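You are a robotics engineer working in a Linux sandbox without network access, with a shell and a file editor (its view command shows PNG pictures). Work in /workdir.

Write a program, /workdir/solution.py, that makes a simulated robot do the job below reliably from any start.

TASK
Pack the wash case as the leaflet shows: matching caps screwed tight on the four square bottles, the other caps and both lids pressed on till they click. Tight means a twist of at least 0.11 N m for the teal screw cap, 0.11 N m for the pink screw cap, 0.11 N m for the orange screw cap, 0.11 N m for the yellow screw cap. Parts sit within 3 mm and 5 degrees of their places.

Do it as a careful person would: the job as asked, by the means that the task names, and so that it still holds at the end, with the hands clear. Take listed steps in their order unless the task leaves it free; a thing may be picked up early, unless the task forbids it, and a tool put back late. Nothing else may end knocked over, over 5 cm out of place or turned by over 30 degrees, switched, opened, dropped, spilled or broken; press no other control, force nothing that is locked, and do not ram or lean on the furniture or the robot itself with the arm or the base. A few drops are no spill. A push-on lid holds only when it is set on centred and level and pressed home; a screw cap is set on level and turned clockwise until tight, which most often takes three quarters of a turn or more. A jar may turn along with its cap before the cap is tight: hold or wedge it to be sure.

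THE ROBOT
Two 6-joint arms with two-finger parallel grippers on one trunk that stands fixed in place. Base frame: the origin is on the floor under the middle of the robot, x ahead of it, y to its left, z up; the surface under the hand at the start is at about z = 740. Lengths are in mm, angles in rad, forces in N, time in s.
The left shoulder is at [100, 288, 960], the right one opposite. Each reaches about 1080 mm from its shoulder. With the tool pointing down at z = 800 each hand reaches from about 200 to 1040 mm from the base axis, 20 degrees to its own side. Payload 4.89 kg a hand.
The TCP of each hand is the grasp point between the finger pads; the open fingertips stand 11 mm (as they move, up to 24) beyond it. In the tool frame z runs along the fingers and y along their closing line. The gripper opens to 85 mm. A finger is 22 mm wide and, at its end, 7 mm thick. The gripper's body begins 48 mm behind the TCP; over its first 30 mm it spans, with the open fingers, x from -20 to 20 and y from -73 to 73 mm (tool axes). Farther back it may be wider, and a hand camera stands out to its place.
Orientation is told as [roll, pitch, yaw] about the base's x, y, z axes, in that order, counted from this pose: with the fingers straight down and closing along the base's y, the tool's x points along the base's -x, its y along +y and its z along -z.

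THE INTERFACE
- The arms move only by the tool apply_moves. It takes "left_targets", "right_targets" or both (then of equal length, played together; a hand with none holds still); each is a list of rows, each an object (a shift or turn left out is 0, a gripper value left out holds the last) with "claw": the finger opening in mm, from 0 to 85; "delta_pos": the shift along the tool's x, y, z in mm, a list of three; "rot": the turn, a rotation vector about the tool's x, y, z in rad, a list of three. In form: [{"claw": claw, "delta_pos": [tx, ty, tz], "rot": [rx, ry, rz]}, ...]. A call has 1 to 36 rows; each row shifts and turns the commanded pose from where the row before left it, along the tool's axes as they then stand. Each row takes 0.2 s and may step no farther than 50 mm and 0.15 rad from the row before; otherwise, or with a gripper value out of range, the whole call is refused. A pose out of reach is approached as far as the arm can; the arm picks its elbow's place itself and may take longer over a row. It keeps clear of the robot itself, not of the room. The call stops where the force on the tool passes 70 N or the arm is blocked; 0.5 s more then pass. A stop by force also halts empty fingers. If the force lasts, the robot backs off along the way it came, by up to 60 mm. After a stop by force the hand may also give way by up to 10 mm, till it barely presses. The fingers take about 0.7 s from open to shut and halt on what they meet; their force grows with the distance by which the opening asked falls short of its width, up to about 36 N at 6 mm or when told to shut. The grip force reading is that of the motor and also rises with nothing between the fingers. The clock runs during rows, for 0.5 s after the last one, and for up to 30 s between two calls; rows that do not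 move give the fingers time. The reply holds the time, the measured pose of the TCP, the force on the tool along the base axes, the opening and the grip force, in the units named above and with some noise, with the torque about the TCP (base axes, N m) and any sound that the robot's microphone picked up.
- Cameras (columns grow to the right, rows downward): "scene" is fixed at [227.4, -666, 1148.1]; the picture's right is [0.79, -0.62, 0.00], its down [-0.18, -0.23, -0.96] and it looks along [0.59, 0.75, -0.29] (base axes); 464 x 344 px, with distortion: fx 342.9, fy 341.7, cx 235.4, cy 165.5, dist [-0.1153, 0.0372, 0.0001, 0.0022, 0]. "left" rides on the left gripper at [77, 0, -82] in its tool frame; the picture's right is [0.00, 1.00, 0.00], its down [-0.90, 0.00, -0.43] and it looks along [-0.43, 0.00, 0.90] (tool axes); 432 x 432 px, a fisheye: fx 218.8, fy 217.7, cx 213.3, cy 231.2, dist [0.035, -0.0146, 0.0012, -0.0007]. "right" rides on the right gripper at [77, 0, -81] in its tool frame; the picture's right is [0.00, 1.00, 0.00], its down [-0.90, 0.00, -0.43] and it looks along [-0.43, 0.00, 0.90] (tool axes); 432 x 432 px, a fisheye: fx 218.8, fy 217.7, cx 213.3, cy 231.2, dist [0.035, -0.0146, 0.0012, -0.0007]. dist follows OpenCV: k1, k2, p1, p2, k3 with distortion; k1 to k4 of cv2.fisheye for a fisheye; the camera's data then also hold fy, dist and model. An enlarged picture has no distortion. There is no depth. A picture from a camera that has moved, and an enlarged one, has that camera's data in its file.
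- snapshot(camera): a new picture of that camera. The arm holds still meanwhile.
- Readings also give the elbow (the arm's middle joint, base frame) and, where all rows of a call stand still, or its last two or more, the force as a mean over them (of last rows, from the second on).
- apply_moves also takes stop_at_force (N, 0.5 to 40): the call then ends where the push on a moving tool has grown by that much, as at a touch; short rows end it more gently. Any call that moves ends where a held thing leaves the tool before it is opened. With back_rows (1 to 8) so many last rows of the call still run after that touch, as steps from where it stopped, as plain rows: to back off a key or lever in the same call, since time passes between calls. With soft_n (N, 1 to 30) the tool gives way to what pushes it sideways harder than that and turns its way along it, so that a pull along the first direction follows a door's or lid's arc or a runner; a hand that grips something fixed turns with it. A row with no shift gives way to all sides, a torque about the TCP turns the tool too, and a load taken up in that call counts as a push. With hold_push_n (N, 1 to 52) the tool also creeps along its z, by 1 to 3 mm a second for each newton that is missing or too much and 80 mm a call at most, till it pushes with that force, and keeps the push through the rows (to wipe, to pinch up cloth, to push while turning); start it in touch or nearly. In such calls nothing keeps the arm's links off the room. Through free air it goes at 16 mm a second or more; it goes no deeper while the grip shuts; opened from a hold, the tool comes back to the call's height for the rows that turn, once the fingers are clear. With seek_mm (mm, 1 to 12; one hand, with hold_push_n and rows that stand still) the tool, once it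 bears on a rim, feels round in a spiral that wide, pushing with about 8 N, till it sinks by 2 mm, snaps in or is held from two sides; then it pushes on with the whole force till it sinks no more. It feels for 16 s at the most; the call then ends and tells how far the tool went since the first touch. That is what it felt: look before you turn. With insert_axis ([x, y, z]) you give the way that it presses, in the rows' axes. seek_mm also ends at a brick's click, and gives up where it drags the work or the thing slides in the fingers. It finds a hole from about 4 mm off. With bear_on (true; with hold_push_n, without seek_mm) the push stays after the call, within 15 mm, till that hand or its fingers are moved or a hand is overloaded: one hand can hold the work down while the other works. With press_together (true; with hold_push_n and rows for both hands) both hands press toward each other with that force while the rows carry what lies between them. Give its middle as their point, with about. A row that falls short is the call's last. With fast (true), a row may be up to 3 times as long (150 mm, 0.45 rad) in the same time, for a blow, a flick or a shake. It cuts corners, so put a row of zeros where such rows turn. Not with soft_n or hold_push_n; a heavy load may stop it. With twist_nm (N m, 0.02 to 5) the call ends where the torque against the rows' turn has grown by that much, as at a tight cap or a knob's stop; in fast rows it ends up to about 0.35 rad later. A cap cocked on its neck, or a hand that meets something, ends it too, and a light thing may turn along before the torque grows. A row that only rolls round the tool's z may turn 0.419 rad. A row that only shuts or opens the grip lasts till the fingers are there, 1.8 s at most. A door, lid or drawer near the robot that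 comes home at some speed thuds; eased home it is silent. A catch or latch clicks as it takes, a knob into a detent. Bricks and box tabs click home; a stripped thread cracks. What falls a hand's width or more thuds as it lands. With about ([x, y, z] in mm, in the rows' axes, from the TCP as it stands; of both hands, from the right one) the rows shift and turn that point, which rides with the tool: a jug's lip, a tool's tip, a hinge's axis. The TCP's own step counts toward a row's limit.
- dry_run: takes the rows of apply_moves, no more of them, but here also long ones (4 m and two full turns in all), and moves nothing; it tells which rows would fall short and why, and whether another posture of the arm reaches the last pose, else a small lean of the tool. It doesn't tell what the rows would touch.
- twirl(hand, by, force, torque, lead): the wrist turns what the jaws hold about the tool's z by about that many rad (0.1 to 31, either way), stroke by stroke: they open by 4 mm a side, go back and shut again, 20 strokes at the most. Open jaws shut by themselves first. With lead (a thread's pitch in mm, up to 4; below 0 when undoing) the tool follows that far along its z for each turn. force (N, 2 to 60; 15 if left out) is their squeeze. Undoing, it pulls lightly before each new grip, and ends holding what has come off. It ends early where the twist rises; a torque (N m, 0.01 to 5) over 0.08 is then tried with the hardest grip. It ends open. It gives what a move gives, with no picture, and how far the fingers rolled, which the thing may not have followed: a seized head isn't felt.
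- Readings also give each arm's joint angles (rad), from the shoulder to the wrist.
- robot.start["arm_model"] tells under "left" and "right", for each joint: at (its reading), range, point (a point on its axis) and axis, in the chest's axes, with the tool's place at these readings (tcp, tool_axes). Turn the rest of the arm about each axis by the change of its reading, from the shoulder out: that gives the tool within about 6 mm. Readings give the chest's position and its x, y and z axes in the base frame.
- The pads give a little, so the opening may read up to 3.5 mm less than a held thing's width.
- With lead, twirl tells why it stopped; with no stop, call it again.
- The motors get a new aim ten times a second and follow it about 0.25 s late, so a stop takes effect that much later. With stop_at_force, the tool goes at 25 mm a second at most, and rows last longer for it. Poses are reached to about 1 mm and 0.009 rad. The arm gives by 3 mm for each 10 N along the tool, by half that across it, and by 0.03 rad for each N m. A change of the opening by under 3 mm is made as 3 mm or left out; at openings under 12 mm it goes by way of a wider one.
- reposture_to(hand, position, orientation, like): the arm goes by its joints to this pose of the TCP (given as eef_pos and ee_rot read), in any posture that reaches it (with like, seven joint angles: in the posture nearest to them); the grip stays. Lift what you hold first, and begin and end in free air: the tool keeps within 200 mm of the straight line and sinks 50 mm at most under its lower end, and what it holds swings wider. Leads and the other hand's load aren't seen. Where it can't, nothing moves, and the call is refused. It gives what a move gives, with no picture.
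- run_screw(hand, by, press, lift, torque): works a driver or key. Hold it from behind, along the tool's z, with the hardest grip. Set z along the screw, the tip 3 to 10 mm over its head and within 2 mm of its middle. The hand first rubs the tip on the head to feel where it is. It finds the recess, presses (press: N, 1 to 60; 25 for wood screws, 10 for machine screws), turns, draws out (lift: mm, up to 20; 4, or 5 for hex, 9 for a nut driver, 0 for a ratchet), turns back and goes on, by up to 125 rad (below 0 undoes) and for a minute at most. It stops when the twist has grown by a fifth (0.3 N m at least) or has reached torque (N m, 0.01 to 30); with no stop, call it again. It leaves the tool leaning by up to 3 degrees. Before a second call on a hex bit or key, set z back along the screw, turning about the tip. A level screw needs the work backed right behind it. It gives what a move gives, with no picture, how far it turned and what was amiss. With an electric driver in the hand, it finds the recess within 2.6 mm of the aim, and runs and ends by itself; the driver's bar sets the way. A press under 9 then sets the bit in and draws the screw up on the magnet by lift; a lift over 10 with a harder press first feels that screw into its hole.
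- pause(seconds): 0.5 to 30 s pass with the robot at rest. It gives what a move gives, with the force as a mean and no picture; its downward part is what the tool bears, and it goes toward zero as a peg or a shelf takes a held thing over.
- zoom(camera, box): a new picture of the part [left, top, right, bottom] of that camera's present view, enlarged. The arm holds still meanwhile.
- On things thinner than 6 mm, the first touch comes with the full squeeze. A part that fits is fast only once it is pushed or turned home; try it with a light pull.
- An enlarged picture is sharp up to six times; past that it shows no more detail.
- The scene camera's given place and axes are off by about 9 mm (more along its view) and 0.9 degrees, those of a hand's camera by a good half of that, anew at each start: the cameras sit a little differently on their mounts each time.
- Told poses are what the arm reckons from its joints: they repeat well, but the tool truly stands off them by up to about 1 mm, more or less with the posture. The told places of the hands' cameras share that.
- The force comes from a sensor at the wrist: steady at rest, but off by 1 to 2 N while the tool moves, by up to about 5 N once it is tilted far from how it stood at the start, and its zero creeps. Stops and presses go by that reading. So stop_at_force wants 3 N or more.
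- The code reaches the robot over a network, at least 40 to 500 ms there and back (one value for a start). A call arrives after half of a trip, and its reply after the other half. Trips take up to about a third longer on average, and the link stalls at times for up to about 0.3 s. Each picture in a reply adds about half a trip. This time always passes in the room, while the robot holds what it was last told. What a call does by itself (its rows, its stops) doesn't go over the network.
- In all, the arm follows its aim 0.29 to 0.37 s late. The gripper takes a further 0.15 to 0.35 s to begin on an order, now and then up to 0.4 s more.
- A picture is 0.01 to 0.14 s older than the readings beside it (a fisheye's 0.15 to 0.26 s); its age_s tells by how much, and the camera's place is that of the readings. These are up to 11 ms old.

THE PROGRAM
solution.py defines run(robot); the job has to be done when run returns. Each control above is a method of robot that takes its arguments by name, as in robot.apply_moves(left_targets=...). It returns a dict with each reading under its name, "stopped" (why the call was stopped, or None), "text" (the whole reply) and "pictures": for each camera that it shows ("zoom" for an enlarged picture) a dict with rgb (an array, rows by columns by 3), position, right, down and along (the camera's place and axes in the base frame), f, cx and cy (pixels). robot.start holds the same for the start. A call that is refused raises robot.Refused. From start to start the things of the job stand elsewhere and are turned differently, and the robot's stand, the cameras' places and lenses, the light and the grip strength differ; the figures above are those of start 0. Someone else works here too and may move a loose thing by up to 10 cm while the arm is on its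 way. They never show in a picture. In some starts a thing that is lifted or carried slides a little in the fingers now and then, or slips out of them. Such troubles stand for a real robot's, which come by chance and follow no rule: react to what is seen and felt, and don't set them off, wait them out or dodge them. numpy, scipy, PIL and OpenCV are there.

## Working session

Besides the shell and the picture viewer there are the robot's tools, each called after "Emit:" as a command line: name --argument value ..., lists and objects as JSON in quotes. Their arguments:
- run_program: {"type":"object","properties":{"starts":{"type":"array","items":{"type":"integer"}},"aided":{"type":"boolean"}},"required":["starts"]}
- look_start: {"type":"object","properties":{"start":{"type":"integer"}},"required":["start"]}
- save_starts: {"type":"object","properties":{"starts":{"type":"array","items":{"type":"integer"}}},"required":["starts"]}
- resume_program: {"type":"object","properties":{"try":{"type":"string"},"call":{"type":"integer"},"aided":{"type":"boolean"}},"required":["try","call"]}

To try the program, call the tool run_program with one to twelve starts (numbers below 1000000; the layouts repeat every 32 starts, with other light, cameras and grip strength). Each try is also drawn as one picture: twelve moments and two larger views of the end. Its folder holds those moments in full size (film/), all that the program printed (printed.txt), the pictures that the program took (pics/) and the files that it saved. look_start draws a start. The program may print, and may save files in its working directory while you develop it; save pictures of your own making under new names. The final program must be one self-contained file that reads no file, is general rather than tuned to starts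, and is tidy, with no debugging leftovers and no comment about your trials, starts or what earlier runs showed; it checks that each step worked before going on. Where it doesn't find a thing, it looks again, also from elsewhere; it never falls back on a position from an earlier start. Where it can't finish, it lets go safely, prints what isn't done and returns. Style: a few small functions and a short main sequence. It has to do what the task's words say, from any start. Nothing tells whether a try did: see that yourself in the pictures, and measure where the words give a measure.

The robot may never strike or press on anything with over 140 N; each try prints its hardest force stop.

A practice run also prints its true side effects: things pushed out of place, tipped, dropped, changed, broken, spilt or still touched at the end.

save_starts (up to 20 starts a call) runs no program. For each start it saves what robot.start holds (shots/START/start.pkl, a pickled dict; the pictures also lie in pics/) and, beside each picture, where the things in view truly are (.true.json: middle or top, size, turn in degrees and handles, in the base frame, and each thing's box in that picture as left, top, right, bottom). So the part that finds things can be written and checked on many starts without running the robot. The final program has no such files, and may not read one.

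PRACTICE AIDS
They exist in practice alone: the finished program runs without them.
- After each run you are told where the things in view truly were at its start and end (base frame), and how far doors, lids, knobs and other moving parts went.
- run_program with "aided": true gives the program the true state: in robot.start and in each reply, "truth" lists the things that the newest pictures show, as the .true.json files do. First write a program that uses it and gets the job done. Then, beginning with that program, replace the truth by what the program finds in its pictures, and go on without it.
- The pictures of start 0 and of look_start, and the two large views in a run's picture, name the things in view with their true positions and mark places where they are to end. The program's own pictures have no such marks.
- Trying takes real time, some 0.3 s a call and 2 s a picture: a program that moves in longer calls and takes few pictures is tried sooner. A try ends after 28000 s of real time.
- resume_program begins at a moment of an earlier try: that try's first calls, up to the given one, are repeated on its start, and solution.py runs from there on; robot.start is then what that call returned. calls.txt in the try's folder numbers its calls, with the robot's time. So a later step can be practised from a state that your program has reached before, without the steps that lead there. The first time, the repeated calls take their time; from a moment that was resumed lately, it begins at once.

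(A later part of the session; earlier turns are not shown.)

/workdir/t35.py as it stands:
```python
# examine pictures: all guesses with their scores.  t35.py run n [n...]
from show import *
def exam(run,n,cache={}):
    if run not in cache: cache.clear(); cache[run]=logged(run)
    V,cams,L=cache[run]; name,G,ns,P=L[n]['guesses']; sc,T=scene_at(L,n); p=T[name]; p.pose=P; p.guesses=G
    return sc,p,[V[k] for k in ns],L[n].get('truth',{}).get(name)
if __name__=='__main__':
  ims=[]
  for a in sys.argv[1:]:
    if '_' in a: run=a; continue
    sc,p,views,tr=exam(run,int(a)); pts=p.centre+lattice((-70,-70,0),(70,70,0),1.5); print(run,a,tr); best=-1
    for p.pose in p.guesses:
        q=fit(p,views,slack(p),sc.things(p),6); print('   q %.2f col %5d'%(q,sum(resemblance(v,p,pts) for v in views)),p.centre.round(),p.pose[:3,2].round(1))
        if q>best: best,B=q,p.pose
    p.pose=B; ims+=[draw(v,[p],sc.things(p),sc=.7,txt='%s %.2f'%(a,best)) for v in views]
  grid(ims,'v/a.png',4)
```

```bash
cd /workdir && cat src/e_scene.py src/f_looks.py
```

```text
# ---------------------------------------------------------------- knowing where things are

SURVEY = {'left': [(560, 370), (800, 370), (800, 180), (560, 180), (560, -20), (800, -20)],
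          'right': [(560, -220), (800, -220), (800, -20), (560, -20)]}
SIDES_UP = {0: [(1, 0, 0)], 2: [(1, 0, 0), (0, 1, 0)], 4: [(1, 0, 0), (1, 1, 0)]}  # a bottle can lie on its bevel
FOUND = 0.5  # the merit that a sighting must have
FIXED = (0.001,) * 6
ON_TABLE = (5, 5, 0.1, 0.001, 0.001)  # the slack of a thing at rest, but for its turn


class Scene:
    """The arms, and every thing where it was last seen."""

    def __init__(self, robot):
        self.arms = {side: Arm(robot, side) for side in SIDES}
        self.case, self.leaflet, self.parts = Case(), leaflet(), parts_in_order()
        self.table = Thing('table', [box(None, (200, -900, -50), (1400, 900, 0))])
        self.wall = Thing('wall', [box(None, (-200, 0, -50), (1400, 300, 900))])
        self.clutter = Thing("another job's things", [box(None, (300, -400, 0), (1200, 0, 50))])
        self.wall.opaque = self.clutter.opaque = []
        self.table.pose, self.wall.pose = pose((0, 0, TABLE)), pose((0, 570, TABLE))
        self.setback = 0  # how much nearer to the robot the table is surveyed

    def things(self, *but):
        return [thing for thing in (self.case, self.leaflet, self.wall, self.clutter, *self.parts)
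                if thing.pose is not None and thing not in but]

    def unpacked(self):
        return [part for part in self.parts if not part.packed]

    def obstacles(self, part):
        """What a hand that works on the part keeps away from, and what it merely must not touch."""
        near = [thing for thing in (self.case, part.host) if thing]
        return self.things(part, *near), [self.table, *near]

    def follow_case(self):
        for part in self.parts:
            if part.packed:
                part.pose = self.case.pose @ part.place

    def use(self, side):
        """The arm on that side, with the other one out of its way."""
        for arm in self.arms.values():
            if arm.side != side and norm(arm.pose - arm.rest) > 20:
                self.travel(arm, arm.rest, 85)
        return self.arms[side]

    def travel(self, arm, goal, opening=None):
        start = overhead(arm.pose, arm.carried(), 0)
        way = route(arm.side, start, goal, opening or arm.opening, self.things(arm.load), arm.carried())
        if norm(way[0] - arm.pose) > 1 and opening:
            arm.move(way.pop(0))
        arm.move(*way, opening=opening)


def sweep(scene, side, spots):
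    """Whole pictures from above the spots, with the camera turned outward."""
    arm, views = scene.use(side), []
    for x, y in spots:
        scene.travel(arm, pose((x - scene.setback, y, 950), -SIDES[side] * PI / 2) @ DOWN, 85)
        views.append(arm.snapshot())
    return views


def find_case(scene, top):
    case = scene.case
    yaws = np.arange(72) * PI / 36
    if case.pose is not None:
        yaws = yaws[np.cos(yaws - np.arctan2(case.pose[1, 0], case.pose[0, 0])) > 0.3]
    score, case.pose = next(top.candidates(case, np.eye(4), yaws, 0), (0, case.pose))
    scene.follow_case()
    if score < 0.2 or fit(case, top.views, (*ON_TABLE, 0.1), [p for p in scene.parts if p.packed], 10) < 0.25:
        raise Trouble('the case is not to be seen')
    scene.follow_case()


def calibrate(scene, side):
    """Learns how the arm's camera is mounted from pictures of the case, taken from three sides at two heights."""
    arm, case, views = scene.use(side), scene.case, []
    shoulder = np.array([60, 420 * SIDES[side]])
    way = case.centre[:2] - shoulder
    spot = shoulder + way * min(1, 875 / norm(way))
    tools = [pose((*spot, z), np.arctan2(way[1], way[0]) + turn * 2 * PI / 3) @ DOWN
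             for z, turn in ((930, -1), (930, 0), (930, 1), (808, 1), (808, 0), (808, -1))]
    scene.travel(arm, tools[0], 85)
    for tool in tools:
        arm.move(tool)
        views.append(arm.zoom(moved(case.pose, case.corners)))
    for some, reach in (views[:3], 12), (views, 4):
        fit(case, some, (10, 10, 0.3, 0.002, 0.002, 0.1), reach=reach, calibrate=True)
    arm.camera.calibrated = min(fit(case, [view], FIXED, reach=1) for view in views) > 0.6
    if not arm.camera.calibrated:
        arm.camera.mount = np.eye(4)
        raise Trouble(f'the {side} camera could not be calibrated')


def rests(part, fallen):
    """(rest, yaws) for the ways in which the part may be found."""
    yaws = np.arange(24) * PI / 12
    ends = [(0, 0, 1), (0, 0, -1)][:1 + (fallen and not part.hollow)]
    sides = SIDES_UP[part.repeats] if fallen or 'tube' in part.name else []
    return ([(resting(part, up), yaws[:24 // (part.repeats or 24)]) for up in ends]
            + [(resting(part, up), some) for up in sides for some in np.split(yaws, 4 if fallen else 1)])


def slack(part):
    upright_and_round = not part.repeats and abs(part.pose[2, 2]) > 0.9
    return (*ON_TABLE, 0.001 if upright_and_round else 0.3)


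def sightings(scene, top, part, priors, fallen):
    """(merit, centre, pose) for the likeliest places of the part, best first; priors has one for each height of rest."""
    found, cells = [], top.ground(0)[..., :2]
    doubt = sum(0.4 * (norm(cells - place[:2], axis=-1) < 12) for place in part.doubted)
    for (z, prior), (rest, yaws) in product(priors.items(), rests(part, fallen)):
        for _, (score, part.pose) in zip(range(4), top.candidates(part, raised(rest, z), yaws, prior - doubt)):
            if score < 0.45 * max([merit for merit, *_ in found], default=0) - 0.35:
                break
            found.append((score + agreement(scene, top, part), part.centre, part.pose))
    part.pose = None
    return sorted(found, key=lambda sighting: -sighting[0])


def lead(found):
    """How much likelier the best of the sightings is than any elsewhere."""
    elsewhere = [merit for merit, centre, _ in found if norm(centre - found[0][1]) > 45]
    return found[0][0] - max(elsewhere + [FOUND]) if found else 0


def agreement(scene, top, part):
    """Fits the part to the nearest of the whole pictures and returns the share of its outline seen."""
    views = sorted(top.views, key=lambda view: norm(view.eye - part.centre))[:4]
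    return fit(part, views, slack(part), [scene.case])


def stays(scene, top, part):
    """Whether the pictures show the part as it was left."""
    before = part.centre
    return (all(norm(before - place) > 5 for place in part.doubted) and agreement(scene, top, part) > 0.4
            and norm(part.centre - before) < 5)


def open_ground(scene, top, fallen):
    """For each height at which a part may rest, what each cell adds to the score of a sighting there."""
    taken = top.footprint(scene.things(scene.clutter), 6) | ~top.tabletop() | (top.xs < 360)[:, None]
    priors = {0: -2 * taken - 0.6 * top.footprint([scene.clutter] * (scene.clutter.pose is not None), 0)}
    if fallen:
        foam = top.footprint([scene.case], 0) & ~top.footprint([part for part in scene.parts if part.packed], 4)
        priors[FOAM] = np.where(foam, -0.2, -2)
    return priors


def place_parts(scene, top, parts, fallen):
    """Gives each part, the surest first, the best of its sightings that no other one stands on."""
    priors = open_ground(scene, top, fallen)
    found = {part: sightings(scene, top, part, priors, fallen) for part in parts}
    for part in sorted(parts, key=lambda part: -lead(found[part])):
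        for merit, centre, place in found[part]:
            body = np.r_[moved(place, part.pieces[0].corners.mean(0))[:2], TABLE + 12]
            if merit > FOUND and all(other.pose is None or other.distance(body) > 4 for other in parts):
                part.pose, part.facing_known = place, not part.hollow or (place[2, 2] > 0.9 and not fallen)
                part.guesses = [guess for _, middle, guess in found[part] if fallen and norm(middle - centre) < 45]
                break


def find_parts(scene, top):
    """Finds the parts that are not where they were: the clear lid first, the white ones last."""
    lost = [part for part in scene.unpacked() if part.pose is None or not stays(scene, top, part)]
    lid, fallen = scene.parts[-1], any(part.tried for part in scene.parts)
    for part in lost:
        part.pose = None
    if lid in lost:
        place_parts(scene, top, [lost.pop()], False)
    if scene.clutter.pose is None and lid.pose is not None:
        scene.clutter.pose = pose((0, lid.centre[1] - 85, TABLE))  # they lie beyond the clear lid
    for group in [part for part in lost if not part.pale], *([part] for part in lost[::-1] if part.pale):
        place_parts(scene, top, group, fallen)


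def survey(scene):
    """Looks over the whole table and finds the wall, the case, the leaflet and every loose part.

    While a part is missing, the next survey is taken from other places.
    """
    right, left = sweep(scene, 'right', SURVEY['right']), sweep(scene, 'left', SURVEY['left'][::-1])
    edge, seen = table_edge(left[-2:])
    if edge is None:
        scene.wall.pose[1, 3] = seen
        left += sweep(scene, 'left', [(x, seen - 200) for x in (560, 800)])
        edge, seen = table_edge(left[-2:])
    scene.wall.pose[1, 3] = edge or seen
    if scene.case.pose is None:
        learn_wood(left)
        learn_wood(right)
    top = TopView(left + right)
    find_case(scene, top)
    for side in SIDES:
        if not scene.arms[side].camera.calibrated:
            calibrate(scene, side)
            top = TopView(left + right)
    x, y, _ = top.ground(0).transpose(2, 0, 1)
    prior = np.where((x > 800) & (y > -250), 0, -2)
    _, scene.leaflet.pose = next(top.candidates(scene.leaflet, np.eye(4), (-0.1, 0, 0.1), prior), (0, None))
    find_parts(scene, top)
    scene.setback = (scene.setback + 60) % 180 if any(part.pose is None for part in scene.parts) else 0


# ---------------------------------------------------------------- close looks

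SEEN = 0.3  # the share of its outline that a thing must show
BEARS = {'pocket': 8, 'screw': 9, 'snap': 4}  # how far over its place a part that has gone in may come to bear


def coloured(part):
    """The corners of what a picture shows of the part."""
    return moved(part.pose, np.vstack([piece.corners for piece in part.outlined]))


def look_at(scene, arm, part, reach):
    """Places a loose part exactly by a close picture."""
    before, view = part.pose, arm.zoom(coloured(part))
    if fit(part, [view], slack(part), scene.things(part), reach) < SEEN:
        part.pose = before
        part.doubted.append(part.centre)
        raise Trouble('it is not where it was seen')
    return view


def face(scene, ends):
    """Takes a camera to where it best faces one of the (point, outward direction) ends; returns (arm, index)."""
    best, sight, things = (-np.inf,), np.array([-0.62, 0, 0.79]), scene.things()
    for (index, (point, outward)), (side, arm) in product(enumerate(ends), scene.arms.items()):
        tools = np.array([pose(yaw=yaw, pitch=pitch) @ DOWN
                          for yaw in np.arange(24) * PI / 12 for pitch in (-0.3, 0, 0.3, 0.6)])
        rays, eyes = tools[:, :3, :3] @ sight, tools[:, :3, :3] @ arm.lens_pose[:3, 3]
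        eyes_up = SAFE + 30 + eyes[:, 2] - point[2]
        tools[:, :3, 3] = point + rays * (eyes_up / rays[:, 2])[:, None] - eyes
        merit = -rays @ outward - 0.03 * effort(side, tools, 85, things) - 0.2 * hindrance(tools, point, things)
        best = max(best, (merit.max(), side, tools[merit.argmax()], index), key=lambda choice: choice[0])
    if not np.isfinite(best[0]):
        raise Trouble('it cannot be seen from near')
    _, side, tool, index = best
    scene.travel(scene.use(side), tool, 85)
    return scene.arms[side], index


def best_guess(scene, part, views, guesses, freedom=None):
    """Gives the part the guessed pose that best explains the pictures; returns the share of its outline seen."""
    others, poses, marks = scene.things(part), [], []
    colours = [resemblance(view, part, others) for view in views]
    for part.pose in guesses:
        fit(part, views, freedom or slack(part), others, 6)
        poses.append(part.pose)
        for view, colour in zip(views, colours):
            part.pose = poses[-1]
            marks.append((fit(part, [view], (1, 1, 1, *FIXED[3:]), others, 3), colour(), part.seam and seam(view, part)))
    shares, colours, seams = np.reshape(marks, (len(poses), -1, 3)).mean(1).T
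    best = np.argmax(shares + colours / max(colours.max(), 1) + np.clip(3 * seams, 0, 0.15))
    part.pose = poses[best]
    return shares[best]


def tumbled(scene, part, views):
    """The pose near the part's, at any tilt and height, that the colours in the pictures bear out; and its reverse."""
    colours, start = [resemblance(view, part, scene.things(part)) for view in views], part.centre

    def misfit(step):
        part.pose = pose(start) @ nudge(step) @ pose(-part.middle)
        return -sum(colour() for colour in colours)
    misfit(differential_evolution(misfit, [(-35, 35)] * 3 + [(-PI, PI)] * 3, popsize=6, maxiter=60, polish=False, seed=0).x)
    return part.pose, part.pose @ pose((0, 0, part.pieces[0].corners[:, 2].mean() * 2), roll=PI)


def examine(scene, part):
    """Looks from two sides at a part that may have fallen, to see how it lies: at rest as guessed, or leaning."""
    corners, centre = np.vstack([moved(guess, part.corners) for guess in part.guesses]), part.centre
    views = [face(scene, [(centre, unit(np.array([-1, sideways, 1.5])))])[0].zoom(corners) for sideways in (-1, 1)]
    if lie(scene, part, views) < SEEN:
        part.doubted.append(centre)
        raise Trouble('it is not where it was seen')
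    part.guesses = []


def lie(scene, part, views):
    share, flat = best_guess(scene, part, views, part.guesses), part.pose
    if share < 2 * SEEN and not part.pale:
        leaning = best_guess(scene, part, views, tumbled(scene, part, views), (3, 3, 3, 0.1, 0.1, 0.1))
        if leaning > share + 0.15:
            return leaning
        part.pose = flat
    return share


def find_open_end(scene, cap):
    """Looks into one end of a cap and turns its model over if the open end is the other one."""
    axis = cap.pose[:3, 2]
    arm, top = face(scene, [(cap.pose[:3, 3], -axis), (cap.pose[:3, 3] + cap.height * axis, axis)])
    view = look_at(scene, arm, cap, 6)
    if (hollowness(view, cap, top * cap.height) > 0.25) == top:
        cap.pose = cap.pose @ pose((0, 0, cap.height), roll=PI)
    cap.facing_known = True


def make_sure(scene, part):
    """Settles what the survey has left open about how a part lies."""
    if part.pose is None:
        raise Trouble('it is not to be seen')
    if part.guesses:
        examine(scene, part)
    if not part.facing_known:
        find_open_end(scene, part)


def look_at_grip(scene, arm, part, grip):
    """Measures the grip on a part that still rests where it was taken; the pads have about centred and squared it."""
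    off = inv(arm.pose) @ part.pose @ grip
    part.pose = arm.pose @ nudge((off[0, 3], 0, off[2, 3], 0, off[0, 2], 0)) @ inv(grip)
    level, view = pose(yaw=coordinates(arm.side, arm.pose)[5]), arm.zoom(coloured(part))
    if fit(part, [view], (1, 1, 0.05, 0.001, 0.001, 0.005), scene.things(part), 3, level) < SEEN / 2:
        raise Trouble('it is not to be seen in the fingers')
    arm.grip = inv(part.pose) @ arm.pose


def check(scene, part, view, usual, unusual, axes=np.eye(4)):
    """Fits the part within its usual slack, unless it shows clearly better farther off; returns the share seen."""
    start, others = part.pose, scene.things(part)
    near, near_pose, near_corners = fit(part, [view], usual, others, 2, axes), part.pose, coloured(part)
    part.pose = start
    far = fit(part, [view], unusual, others, 8, axes)
    if far < near + 0.2 or norm(coloured(part) - near_corners, axis=1).max() < 1.5:
        part.pose = near_pose
    return max(near, far)


def look_in_hand(scene, arm, also=()):
    """Measures whether the load has slid in the fingers; the picture takes in the further points too."""
    part, view = arm.load, arm.zoom(np.vstack([coloured(arm.load), *also]))
    if check(scene, part, view, FIXED, (1, 0.3, 3, 0.001, 0.05, 0.001), arm.pose) < SEEN / 2:
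        raise Trouble('it is not to be seen in the fingers')
    arm.grip = inv(part.pose) @ arm.pose
    return view


def look_at_case(scene, view):
    """Places the case exactly by a picture and tells whether it is where it was."""
    case, before = scene.case, scene.case.pose
    there = fit(case, [view], (2, 2, 0.1, 0.001, 0.001, 0.015), scene.things(case), 4) > SEEN
    case.pose = case.pose if there else before
    scene.follow_case()
    return there


def search_case(scene, arm):
    """Finds the case again from around its last place."""
    spot = np.minimum(scene.case.centre[:2], (800, np.inf))
    views = []
    for yaw in -PI / 2, 0, PI / 2:
        scene.travel(arm, at_height(pose((*spot, 0), yaw) @ DOWN, 980))
        views.append(arm.snapshot())
    find_case(scene, TopView(views))


def surroundings(place, z):
    return moved(place, lattice((-45, -45, z), (45, 45, z), 90))


def offset_from_home(scene, arm, part, least):
    """How far from its place in the case the part is; inf if less than that share of its outline shows there."""
    part.pose = scene.case.pose @ part.place
    look_at_case(scene, arm.zoom(surroundings(part.pose, FOAM - part.place[2, 3])))
    part.pose = scene.case.pose @ part.place
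    home, turn, view = part.centre, 0.03 if part.repeats else 0.001, arm.zoom(coloured(part))
    seen = check(scene, part, view, (0.5, 0.5, 0.1, 0.001, 0.001, turn), (0.5, 0.5, 5, 0.02, 0.02, turn))
    return norm(part.centre - home) if seen > least else np.inf


def lies_at_home(scene, part):
    """Looks whether a part that was brought to the case before has stayed on its place there."""
    elsewhere, home = part.pose, scene.case.pose @ part.place
    part.pose = None
    arm, _ = face(scene, [(moved(home, (0, 0, part.height)), unit(np.array([-1, 0, 1.5])))])
    there = offset_from_home(scene, arm, part, 1.5 * SEEN) < BEARS[part.fixing]
    if there:
        part.guesses, part.facing_known = [], True
    else:
        part.pose = elsewhere
    return there
```

```bash
cd /workdir && cat src/g_work.py src/y_debug.py
```

```text
# ---------------------------------------------------------------- choosing what to do

SPARES = 9, 4, -4  # how much wider than a part the fingers are reckoned; with the last they brush a neighbour aside


def best_target(scene, side, part, grip, targets, later=0):
    """(effort, target) for the easiest of the part's target poses; later is the effort that each brings after it."""
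    costs = later + reaching(side, np.array(targets) @ grip, width(part, grip) + 8, *scene.obstacles(part),
                             moved(inv(grip), part.corners))
    return costs.min(), targets[costs.argmin()]


def suits(part, grip):
    """Whether the part can be made fast from that grip; caps need a hand that stands square."""
    lean = np.arccos(np.clip(-grip[2, 2], -1, 1))
    if part.fixing == 'screw':
        return lean < 0.04 and norm(grip[:2, 3]) < 2
    return lean < (MOST_TILT if part.fixing == 'pocket' else 0.2)


def best_home(scene, side, part, grip):
    """(effort, target) for putting the part into the case from that grip."""
    if not suits(part, grip):
        return np.inf, None
    return best_target(scene, side, part, grip, turned(scene.case.pose @ part.place, part.repeats))


def free_spots(scene, part):
    """Clear places on the table, near the part, from which an upright hand can take it home."""
    grip = pose((0, 0, part.tips + fingertip(30))) @ DOWN
    sides = [side for side in SIDES if best_home(scene, side, part, grip)[0] < 12] or SIDES
    spots = lattice((420, -250, TABLE), (870, 470, TABLE), 30)
    gaps = np.min([thing.distance(spots + (0, 0, 10)) for thing in scene.things(part)], 0) - part.radius
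    costs = np.min([strain(side, np.array([pose(spot + (0, 0, 160)) @ DOWN for spot in spots])) for side in sides], 0)
    costs += np.maximum(70 - gaps, 0) / 10 + norm(spots - part.centre, axis=1) / 200
    good = (spots[index] for index in np.argsort(costs) if np.isfinite(costs[index]) and gaps[index] > 15
            and any(best_target(scene, side, part, grip, turned(pose(spots[index]), 8))[0] < 4 for side in sides))
    return [spot for _, spot in zip(range(10), good)]


def best_rest(scene, side, part, grip, spots):
    """(effort, target) for setting the part down on one of the spots, if possible so that it suits the next grip."""
    if not spots:
        return np.inf, None
    up, later = best_up(grip), 0
    targets = [target for spot in spots for target in turned(pose(spot) @ resting(part, up), 12)]
    if up[2] < 0.9:
        later = np.min([reaching(hand, np.array(targets) @ after, width(part, after) + 9, *scene.obstacles(part))
                        for after in grips(part, up) if best_up(after)[2] > up[2] + 0.5 for hand in SIDES], 0)
    return best_target(scene, side, part, grip, targets, np.minimum(later, 25))


def pick_options(scene, part, spare):
    """(effort, side, grip) for each way to take the part with so much spare between the fingers, the easiest first."""
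    choices, options = list(grips(part, part.pose[2, :3], spare < SPARES[0])), []
    for side, across in product(SIDES, {round(width(part, grip)) for grip in choices}):
        chosen = [grip for grip in choices if round(width(part, grip)) == across]
        tools, (things, ground) = part.pose @ np.array(chosen), scene.obstacles(part)
        costs = reaching(side, tools, across + spare, things, ground)
        above = np.array([overhead(tool) for tool in tools])
        costs += np.maximum(hindrance(tools, part.centre, things), hindrance(above, part.centre, things))
        for tried in part.tried:
            costs += 3 * (norm(tools @ LENS - tried @ LENS, axis=1) < 70)
        options += [(cost, side, grip) for cost, grip in zip(costs, chosen) if np.isfinite(cost)]
    return sorted(options, key=lambda option: option[0])


def within_reach(scene, part):
    return any(pick_options(scene, part, spare) for spare in SPARES)


def easiest(part, options, setting_down):
    """(side, grip) of the option that is easiest together with the effort setting_down(side, grip), or None."""
    best, choice, tried = np.inf, None, set()
    for cost, side, grip in options:
        kind = side, round(width(part, grip)), *np.round(best_up(grip) @ grip[:3, :3], 1)
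        if cost < best and kind not in tried:
            tried.add(kind)
            total = cost + setting_down(side, grip)
            if total < best:
                best, choice = total, (side, grip)
    return choice


def choose_grip(scene, part):
    """(side, grip, spare) for the way home; else to a spot where the part is more upright; else to any clear spot."""
    for spare in SPARES:
        options = pick_options(scene, part, spare)
        choice = easiest(part, options, lambda side, grip: best_home(scene, side, part, grip)[0])
        spots = [] if choice else free_spots(scene, part)
        for some in [option for option in options if best_up(option[2])[2] > min(part.pose[2, 2] + 0.2, 0.9)], options:
            choice = choice or easiest(part, some, lambda side, grip: best_rest(scene, side, part, grip, spots)[0])
        if choice:
            return *choice, spare
    raise Trouble('no hand can get at it')


# ---------------------------------------------------------------- handling

MOST_TROUBLES = 12
TIGHT = 0.16  # N m; 0.11 is asked for


def take(scene, part):
    """Closes the fingers of the best placed arm on the part, looking at it on the way down; returns that arm."""
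    side, grip, spare = choose_grip(scene, part)
    arm, across = scene.use(side), width(part, grip)
    part.tried.append(part.pose @ grip)
    scene.travel(arm, overhead(part.pose @ grip), 85)
    look_at(scene, arm, part, 6)
    arm.claw(across + max(spare, 5))
    over = moved(part.pose, part.corners)[:, 2].max() + fingertip(across) + 8 - (part.pose @ grip)[2, 3]
    arm.lower(raised(part.pose @ grip, over))
    look_at(scene, arm, part, 3)
    arm.lower(raised(part.pose @ grip, over / 2))
    arm.lower(part.pose @ grip)
    arm.claw(0)
    if not -4.5 < arm.opening - across < 2:
        raise Trouble('the fingers did not close on it')
    look_at_grip(scene, arm, part, grip)
    return arm


def pick_up(scene, part):
    """Lifts the part clear of all else and returns the arm that carries it."""
    arm = take(scene, part)
    arm.load = part
    arm.move(raised(arm.pose, 10), overhead(arm.pose, arm.carried()))
    return arm


def release(arm):
    """Opens the fingers a little and draws the hand straight up."""
    part, arm.load = arm.load, None
    arm.claw(arm.opening + 8 if part is None else width(part, arm.grip) + 8)
    arm.move(overhead(arm.pose))


def set_aside(scene, arm):
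    """Sets the load down on a clear spot of the table."""
    part = arm.load
    cost, target = best_rest(scene, arm.side, part, arm.grip, free_spots(scene, part))
    if not np.isfinite(cost):
        raise Trouble('there is no room to set it down')
    scene.travel(arm, overhead(target @ arm.grip, arm.carried()))
    with suppress(Trouble):
        look_in_hand(scene, arm)
    if not arm.feel(raised(target @ arm.grip, 8)):
        arm.feel(raised(target @ arm.grip, -4), 3, 1.5)
    release(arm)
    part.pose = target


def make_room(scene, part):
    """Sets aside the nearest loose part that keeps the hands from this one."""
    loose = [other for other in scene.unpacked() if other is not part and other.pose is not None]
    for other in sorted(loose, key=lambda other: other.distance(part.centre))[:3]:
        place, other.pose = other.pose, None
        in_the_way, other.pose = within_reach(scene, part), place
        if in_the_way and within_reach(scene, other):
            make_sure(scene, other)
            set_aside(scene, pick_up(scene, other))
            return


def bring_over(scene, arm):
    """Carries the load over its place and returns the pose that it is to get in the case, or None."""
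    part = arm.load
    for _ in range(3):
        cost, target = best_home(scene, arm.side, part, arm.grip)
        if not np.isfinite(cost):
            return None
        place = inv(scene.case.pose) @ target
        scene.travel(arm, overhead(target @ arm.grip, arm.carried()))
        view = look_in_hand(scene, arm, [moved(scene.case.pose, scene.case.corners)])
        if not look_at_case(scene, view):
            search_case(scene, arm)
        elif suits(part, arm.grip):
            return place
    raise Trouble('the case does not stay in its place')


def sink(arm, z, bears):
    """Lowers the load till it bears, at last feeling round for the way in; tells whether it got to within bears of z."""
    for force, seeking in (6, False), (10, False), (6, True):
        if seeking:
            arm.play([{}] * 4, hold_push_n=8, seek_mm=3, insert_axis=(-arm.pose[2, :3]).tolist())
        touched = arm.feel(at_height(arm.pose, z - 10), force, 2.5)
        if arm.clicked or arm.pose[2, 3] - z < bears:
            return touched
    return False


def insert(scene, arm, place):
    """Lowers the load into its pocket or onto its neck till it bears."""
    part = arm.load
    part.brought, arm.clicked = True, False
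    below = [thing for thing in scene.parts if thing.packed] if part is scene.parts[-1] else [part.host or scene.case]
    depth = max(thing.pose[2, 3] + thing.height for thing in below) - TABLE - place[2, 3]
    for _ in range(3):
        arm.lower(raised(scene.case.pose @ place @ arm.grip, depth + 22))
        if not look_at_case(scene, look_in_hand(scene, arm, [surroundings(scene.case.pose @ place, depth)])):
            raise Trouble('the case has moved')
        goal = scene.case.pose @ place @ arm.grip
        arm.lower(raised(goal, depth + 12))
        arm.lower(raised(goal, depth + 4))
        if sink(arm, goal[2, 3], BEARS[part.fixing]):
            return
        arm.move(raised(arm.pose, 4), at_height(arm.pose, goal[2, 3] + depth + 15))
    raise Trouble('it does not go in')


def screw(scene, arm, cap):
    """Runs the cap down its thread, and then turns it in small steps till the wrist reads the twist that it needs."""
    stopped = arm.read(arm.robot.twirl(hand=arm.side, by=25, force=25, torque=TIGHT, lead=4))
    if not stopped or arm.opening < width(cap, arm.grip):
        raise Trouble('it does not take hold')
    down = (scene.case.pose @ cap.place @ arm.grip)[2, 3] + 1
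    back = min(posture(arm.side, arm.pose[None])[2][0] + 2, 0)  # room for the last joint to turn on
    arm.lower(at_height(arm.pose, down) @ pose(yaw=back))
    unloaded = arm.moment[2]
    arm.claw(0)
    arm.play([{'rot': [0, 0, 0.008]}] * 30, twist_nm=TIGHT / 2)
    for step in np.geomspace(0.005, 0.05, 30):
        arm.play([{'rot': [0, 0, step]}, {}, {}])
        if arm.moment[2] - unloaded > TIGHT:
            return
    raise Trouble('it does not get tight')


def push(arm):
    """Presses harder and harder, unless the hand slides down, and eases off; tells whether a click was heard."""
    floor = arm.pose[2, 3] - 4
    for _ in range(20):
        if arm.clicked or arm.force[2] > 45 or arm.pose[2, 3] < floor:
            break
        arm.play([{'delta_pos': (-2 * arm.pose[2, :3]).tolist()}, {}, {}])
    arm.play([{}] * 8, hold_push_n=4)
    return arm.clicked


def press(scene, arm, part):
    """Presses a cap or lid home: in the grip, and where that is too weak with the shut fingertips on its top."""
    part.packed = push(arm)
    release(arm)
    if not part.packed:
        top = moved(scene.case.pose @ part.place, (0, 0, part.height + fingertip(0)))
        tool = pose(top, coordinates(arm.side, arm.pose)[5]) @ DOWN
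        arm.move(overhead(tool), opening=0)
        arm.lower(raised(tool, 12))
        part.packed = arm.feel(raised(tool, -5), shift=2.5) and push(arm)
        arm.move(overhead(arm.pose))
    if not part.packed:
        raise Trouble('it does not click')


def set_in(scene, part):
    """Sets the part on its place, by way of the table if it has to be turned or passed to the other hand."""
    make_sure(scene, part)
    if not within_reach(scene, part):
        make_room(scene, part)
    for _ in range(6):
        arm = pick_up(scene, part)
        place = bring_over(scene, arm)
        if place is not None:
            insert(scene, arm, place)
            arm.load = None
            return arm
        set_aside(scene, arm)
    raise Trouble('no grip on it will do')


def pack(scene, part):
    """Sets the part on its place and makes it fast; a screw cap that is on its neck already stays there."""
    there = part.brought and lies_at_home(scene, part)
    arm = take(scene, part) if there and part.fixing == 'screw' else set_in(scene, part)
    if part.fixing == 'snap':
        press(scene, arm, part)
    else:
        if part.fixing == 'screw':
            screw(scene, arm, part)
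        release(arm)
        if offset_from_home(scene, arm, part, SEEN / 2) > 3:
            raise Trouble('it does not sit in its place')
        part.packed = True
    scene.follow_case()


def let_go(scene):
    """Sets down what a hand holds and draws both hands up."""
    for arm in scene.arms.values():
        if arm.load:
            arm.move(overhead(arm.pose, arm.carried(), 1))
            set_aside(scene, arm)
        elif arm.pose[2, 3] < SAFE + 20:
            release(arm)


# ---------------------------------------------------------------- the job

def run(robot):
    scene = Scene(robot)
    for _ in range(MOST_TROUBLES):
        try:
            let_go(scene)
            survey(scene)
            for part in scene.unpacked():
                pack(scene, part)
            break
        except (Trouble, robot.Refused) as trouble:
            print(f'{(scene.unpacked() or scene.parts[-1:])[0].name}: {trouble}')
    with suppress(Trouble, robot.Refused):
        let_go(scene)
        for arm in scene.arms.values():
            scene.travel(arm, arm.rest, 85)
    left = [part.name for part in scene.unpacked()]
    print('Not done: ' + ', '.join(left) if left else 'The wash case is packed.')


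# ================================================================ DEBUG (not in the final program)
import pickle, time, traceback, sys
np.set_printoptions(suppress=True, precision=2, linewidth=200)
LOG, T0, TAG, SC = [], time.time(), ['start'], []
OUT = open('log.txt', 'w')
def say(*a):
    print('%4.0f' % (time.time() - T0), *a, file=OUT, flush=True)
_view = Arm.view
def _logged_view(self, picture):
    view = _view(self, picture)
    LOG.append(dict(tag=TAG[0], hand=self.side, pic=picture, pose=(self.pose[:3, 3], self.pose[:3, :3]), width=self.opening,
                    mount=self.camera.mount.copy(), wood=self.camera.wood.copy(), grip=self.grip, load=self.load and self.load.name,
                    things={t.name: t.pose for t in SC[0].things()}, fits=[]))
    view.entry, view.n = LOG[-1], len(LOG) - 1
    return view
Arm.view = _logged_view
_init = Scene.__init__
def _logged_init(self, robot):
    _init(self, robot); SC.append(self)
Scene.__init__ = _logged_init
_fit = fit
def fit(thing, views, slack, others=(), reach=5.0, axes=np.eye(4), calibrate=False):
    before = thing.pose; c = thing.centre
    q = _fit(thing, views, slack, others, reach, axes, calibrate)
    who = sys._getframe(1).f_code.co_name
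    if who == 'check': who = sys._getframe(2).f_code.co_name
    if who == '<genexpr>': say('   view q=%.2f' % q); return q
    if who not in ('agreement', 'best_guess') or sys._getframe(2).f_code.co_name == 'stays' and q < 0.5:
        turn = Rotation.from_matrix(thing.pose[:3, :3] @ before[:3, :3].T).as_rotvec()
        say('   FIT', who, thing.name, '#%d' % views[-1].n, 'q=%.2f' % q, 'd', (thing.centre - c) @ axes[:3, :3], 'deg', np.degrees(turn @ axes[:3, :3]), 'at', thing.centre.round(1))
        views[-1].entry['fits'].append((who, thing.name, before, thing.pose, q))
    return q
_hollowness = hollowness
def hollowness(view, cap, z):
    h = _hollowness(view, cap, z); say('   hollow', z, round(float(h), 2)); return h
_read = Arm.read
def _logged_read(self, reply):
    stopped = _read(self, reply)
    who = [f.name for f in traceback.extract_stack()[:-1] if f.name not in ('play', '<module>', '_run', 'run', 'wrapper', 'pack')][-2:]
    extra = [l for l in reply['text'].splitlines() if l and not l.startswith(('left_', 'right_', 'time_s', 'chest', 'left joints', 'right joints'))]
    self.n = getattr(SC[0], 'n', 0) if SC else 0
    if stopped or 'heard' in reply['text'] or 'short' in reply['text'] or set(who) & {'screw', 'press', 'push', 'sink'}:
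        say('  ', '>'.join(who), 't=%.1f' % reply['time_s'], self.side[0], self.pose[:3, 3], 'w', self.opening, 'F', self.force, 'Mz', self.moment[2], '|', ' '.join(extra)[:300])
    return stopped
Arm.read = _logged_read
def _traced(name):
    f = globals()[name]
    def wrapper(*a, **k):
        part = [x for x in a if isinstance(x, Part)]
        if name in ('pack', 'survey'):
            TAG[0] = part[0].name if part else name
        say('==' if name in ('pack', 'survey') else ' -', name, *[p.name for p in part])
        try:
            r = f(*a, **k)
        except Trouble as e:
            if name in ('pack', 'survey', 'let_go'): say('!! TROUBLE', TAG[0], e)
            raise
        if name == 'choose_grip': say('   grip', r[0], r[2], r[1][:3, 3], 'fingers', r[1][:3, 2], 'yaw', coordinates(r[0], part[0].pose @ r[1])[3:], 'axis', part[0].pose[:3, 2])
        if name == 'survey': say('   mounts', [np.r_[a.camera.mount[:3, 3], 1000 * Rotation.from_matrix(a.camera.mount[:3, :3]).as_rotvec()] for a in SC[0].arms.values()])
        if name == 'survey': say('   found', [(p.name, None if p.pose is None else p.centre.round().astype(int).tolist()) for p in SC[0].parts if not p.packed], 'case', SC[0].case.centre)
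        return r
    globals()[name] = wrapper
for _n in 'pack survey let_go choose_grip set_aside search_case find_open_end lies_at_home examine make_room'.split():
    _traced(_n)
_lie = lie
def lie(scene, part, views):
    views[-1].entry['guesses'] = part.name, list(part.guesses), [v.n for v in views], part.pose
    share = _lie(scene, part, views); place = part.pose
    views[-1].entry['fits'].append(('examine', part.name, place, place, share))
    say('   EXAMINE', part.name, '#%d' % views[-1].n, len(part.guesses), 'guesses q=%.2f' % share, moved(place, part.middle), 'axis', place[:3, 2], 'up', place[2, :3], 'true', views[-1].entry.get('truth', {}).get(NAMES.get(part.name, part.name)))
    return share
NAMES = {'toothbrush': 'travel toothbrush', 'green tube cap': 'green toothbrush cap'}
_zoom = Arm.zoom
def _truth_zoom(self, points):
    robot, seen = self.robot, {}
    class Spy:
        def zoom(_, **k):
            reply = robot.zoom(**k); seen.update({t['name']: t for t in reply.get('truth', [])}); return reply
    self.robot = Spy()
    try: view = _zoom(self, points)
    finally: self.robot = robot
    view.entry['truth'] = seen
    return view
Arm.zoom = _truth_zoom
MOST_TROUBLES = 8
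_run = run
def run(robot):
    try:
        _run(robot)
    except Exception:
        traceback.print_exc(); say('!! CRASH', traceback.format_exc())
    scene = SC[0]
    pickle.dump(LOG + [dict(tag='end', poses={t.name: t.pose for t in scene.things()}, t={t['name']: t for t in robot.start.get('truth', [])},
                            cams={s: (a.camera.mount, a.camera.wood) for s, a in scene.arms.items()})], open('log.pkl', 'wb'))
    say('END')
```

```bash
cd /workdir && cat t36.py t37.py; cat e10.py; cat ex.sh; cat lib.py
```

```text
# replays every examine of the runs
from t35 import *
NM={'toothbrush': 'travel toothbrush', 'green tube cap': 'green toothbrush cap'}
for run in sys.argv[1:]:
    L=pickle.load(open(f'runs/{run}/log.pkl','rb'))
    for n in [n for n,e in enumerate(L) if 'guesses' in e]:
        sc,p,views,_=exam(run,n); tr=L[n].get('truth',{}).get(NM.get(p.name,p.name)); t0=time.time(); q=lie(sc,p,views)
        tilt=np.degrees(np.arccos(np.clip(p.pose[2,2],-1,1)))
        err=tr and (round(float(norm(p.centre-tr['centre']))),round(min(abs(tilt-tr['tilt']),abs(180-tilt-tr['tilt']) if p.hollow else 999)))
        print(run[9:],n,p.name[:12],'q%.2f'%q,'err',err,'tilt %.0f'%tilt,p.pose[:2,2].round(1),'%.0fs'%(time.time()-t0),'<<<' if q<.4 or err and (err[0]>3 or err[1]>5) else '',flush=True)
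from t35 import *
import lib
def tumbled(scene, part, views, seed=0, **k):
    colours, start = [resemblance(view, part, scene.things(part)) for view in views], C0
    def misfit(step):
        part.pose = pose(start) @ nudge(step) @ pose(-part.middle)
        return -sum(colour() for colour in colours)
    r=differential_evolution(misfit, [(-35, 35)] * 3 + [(-PI, PI)] * 3, polish=False, seed=seed, **k); misfit(r.x)
    return (part.pose, part.pose @ pose((0, 0, part.pieces[0].corners[:, 2].mean() * 2), roll=PI)),r
ims=[]
for run,n in (('023_start119',255),('023_start123',306),('023_start123',320),('023_start123',334)):
    sc,p,views,tr=exam(run,n); P0=p.pose; C0=p.centre; best=-1
    for k in (dict(popsize=6,maxiter=60),dict(popsize=10,maxiter=120,tol=0.001)):
      for seed in range(3):
        p.pose=P0; t0=time.time(); G,r=tumbled(sc,p,views,seed,**k); q=best_guess(sc,p,views,G,(3,3,3,.2,.2,.2))
        print(run,n,k['popsize'],'nfev',r.nfev,'score %.0f'%-r.fun,'q %.2f'%q,'err %.0f'%norm(p.centre-tr['centre']),'tilt %.0f'%np.degrees(np.arccos(p.pose[2,2])),tr['tilt'],'%.0fs'%(time.time()-t0))
        if q>best: best,B=q,p.pose
    p.pose=B; ims+=[draw(v,[p],sc.things(p),sc=.7,txt='%s %.2f'%(n,best)) for v in views]
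grid(ims,'v/a.png',4)
# dev only: drops parts on purpose to practise the recovery
RNG, DROPS, FAILS, GIVEN_UP = [], set(), {}, set()
_bring_over = bring_over
def bring_over(scene, arm):
    part, rng = arm.load, RNG[0]
    if part.name not in DROPS and part is not scene.parts[-1]:
        DROPS.add(part.name)
        cost, target = best_home(scene, arm.side, part, arm.grip)
        if rng.random() < (0.45 if part.fixing == 'screw' or part.repeats == 4 else 0.8):
            share = 0 if target is None or not np.isfinite(cost) or rng.random() < 0.6 else rng.uniform(0.2, 0.9)
            if share:
                tools = between(arm.side, arm.pose, overhead(target @ arm.grip, arm.carried()), 10)
                scene.travel(arm, tools[int(share * (len(tools) - 1))])
            a = rng.uniform(-PI, PI); c = part.centre
            tilted = pose(c) @ nudge((0, 0, 5, *(rng.uniform(0, 0.35) * np.array([np.cos(a), np.sin(a), 0])))) @ pose(-c) @ arm.pose
            if np.isfinite(effort(arm.side, tilted[None], 85, scene.things(part))[0]): arm.move(tilted)
            say('   DROP', part.name, 'share %.2f' % share, 'at', part.centre, 'case', scene.case.centre)
            arm.load = None
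            arm.robot.apply_moves(**{f'{arm.side}_targets': [{'claw': 85.0}]}); arm.play([{}] * 5)
            FAILS[part.name] = -1
            raise Trouble('dropped on purpose')
    return _bring_over(scene, arm)
_pack = pack
def pack(scene, part):
    if FAILS.get(part.name, 0) >= 3 or part.host in GIVEN_UP or (part is scene.parts[-1] and GIVEN_UP):
        say('!! GIVEN UP', part.name); GIVEN_UP.add(part); return
    try: _pack(scene, part)
    except Trouble:
        FAILS[part.name] = FAILS.get(part.name, 0) + 1; raise
MOST_TROUBLES = 30
_run2 = run
def run(robot):
    RNG.append(np.random.default_rng(int(robot.start['pictures']['scene']['rgb'].astype(int).sum())))
    _run2(robot)
#!/bin/sh
for r in "$@"; do echo "=== $r"; grep -E 'DROP|EXAMINE|TROUBLE|CRASH|left the tool' runs/$r/log.txt | grep -v 'dropped on purpose' | sed -E "s/'name': '[^']*', //; s/'size': \[[^]]*\], //; s/, 'foot_top_z'.*//; s/'yaw': [-0-9.]*, //; s/ up \[[^]]*\]//; s/ case \[.*//; s/([0-9]{2,3})\.[0-9]*/\1/g; s/ +/ /g; s/\{'centre'://; s/F \[.*left the tool.*/SLIP/" | cut -c1-160; done
import pickle,glob,time
for _f in sorted(glob.glob('/workdir/src/[a-g]_*.py')): exec(compile(open(_f).read(),_f,'exec'))
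from grid import grid
from truth import truth
np.set_printoptions(suppress=True,precision=3,linewidth=170)
def load(f,cams=None):
    L=pickle.load(open(f,'rb')); cams=cams or dict(left=Camera(),right=Camera()); V=[]
    for e in L:
        if e.get('hand') in cams:
            T=np.eye(4); T[:3,3],T[:3,:3]=e['pose']; v=View(e['pic'],cams[e['hand']],T,e['width']); v.tag=e['tag']; v.hand=e['hand']; V.append(v)
        else: V.append(None)
    return V,cams,L
def draw(view,things,others=(),gain=None,sc=1,txt='',reach=1):
    im=view.rgb[:,:,::-1]; im=np.clip(im*(gain or 130/np.median(im[...,1])),0,255).astype(np.uint8)
    im=cv2.resize(im,None,fx=sc,fy=sc,interpolation=cv2.INTER_CUBIC)
    for t in things:
        for c,p,d in visible_edges(view,t,[o for o in others if o is not t]):
            o,m,cl,px=nearest_edges(view,c,p,d,reach)
            for q,k,mm in zip((view.project(p)+.5)*sc-.5,cl,m): cv2.circle(im,tuple(np.int32(q*16)),8,(0,255,0) if k>.5 and abs(mm)<.4+px else (0,0,255),-1,cv2.LINE_AA,4)
    cv2.putText(im,txt,(3,14),0,0.5,(0,255,255),1)
    return im
def yaw_of(T): return np.degrees(np.arctan2(T[1,0],T[0,0]))
def tpose(t): return pose((*t['centre'][:2],t['foot_top_z'][0]),np.radians(t['yaw']))
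NAMES={'toothbrush':'travel toothbrush'}
def setup(s,run='010'):
    V,cams,L=load(glob.glob(f'/workdir/runs/{run}_start{s}/log.pkl')[0]); tr=L[-1]['t']
    learn_wood(V[:6]); learn_wood(V[24:28]); case=Case()
    for vs in (V[6:9],V[28:31]):
        case.pose=tpose(tr['wash case']); fit(case,vs,(10,10,.5,.003,.003,.1),reach=10,calibrate=True)
    return V,cams,tr,case
class FS(Scene):
    opaque=Scene.things
    def __init__(s):
        s.case, s.leaflet, s.parts = Case(), leaflet(), parts_in_order()
        s.wall = Thing('wall', [box(None, (-200, 0, -50), (1400, 300, 900))]); s.wall.pose=pose((0, 590, TABLE))
        s.clutter = Thing("another job's things", [box(None, (300, -400, 0), (1200, 0, 50))])
        s.wall.opaque=s.clutter.opaque=[]
        s.table = Thing('table', [box(None, (200, -900, -50), (1400, 900, 0))]); s.table.pose=pose((0, 0, TABLE))
def loadrun(f):
    V,cams,L=load(f if f.endswith('pkl') else glob.glob(f'/workdir/runs/{f}/log.pkl')[0]); E=L[-1]
    for h in cams: cams[h].mount,cams[h].wood=E['cams'][h]
    for v,e in zip(V,L):
        if v: v.e=e
    sc=FS()
    for t in (sc.case,sc.leaflet,sc.wall,sc.clutter,*sc.parts): t.pose=E['poses'].get(t.name)
    return [v for v in V if v],sc,E
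```

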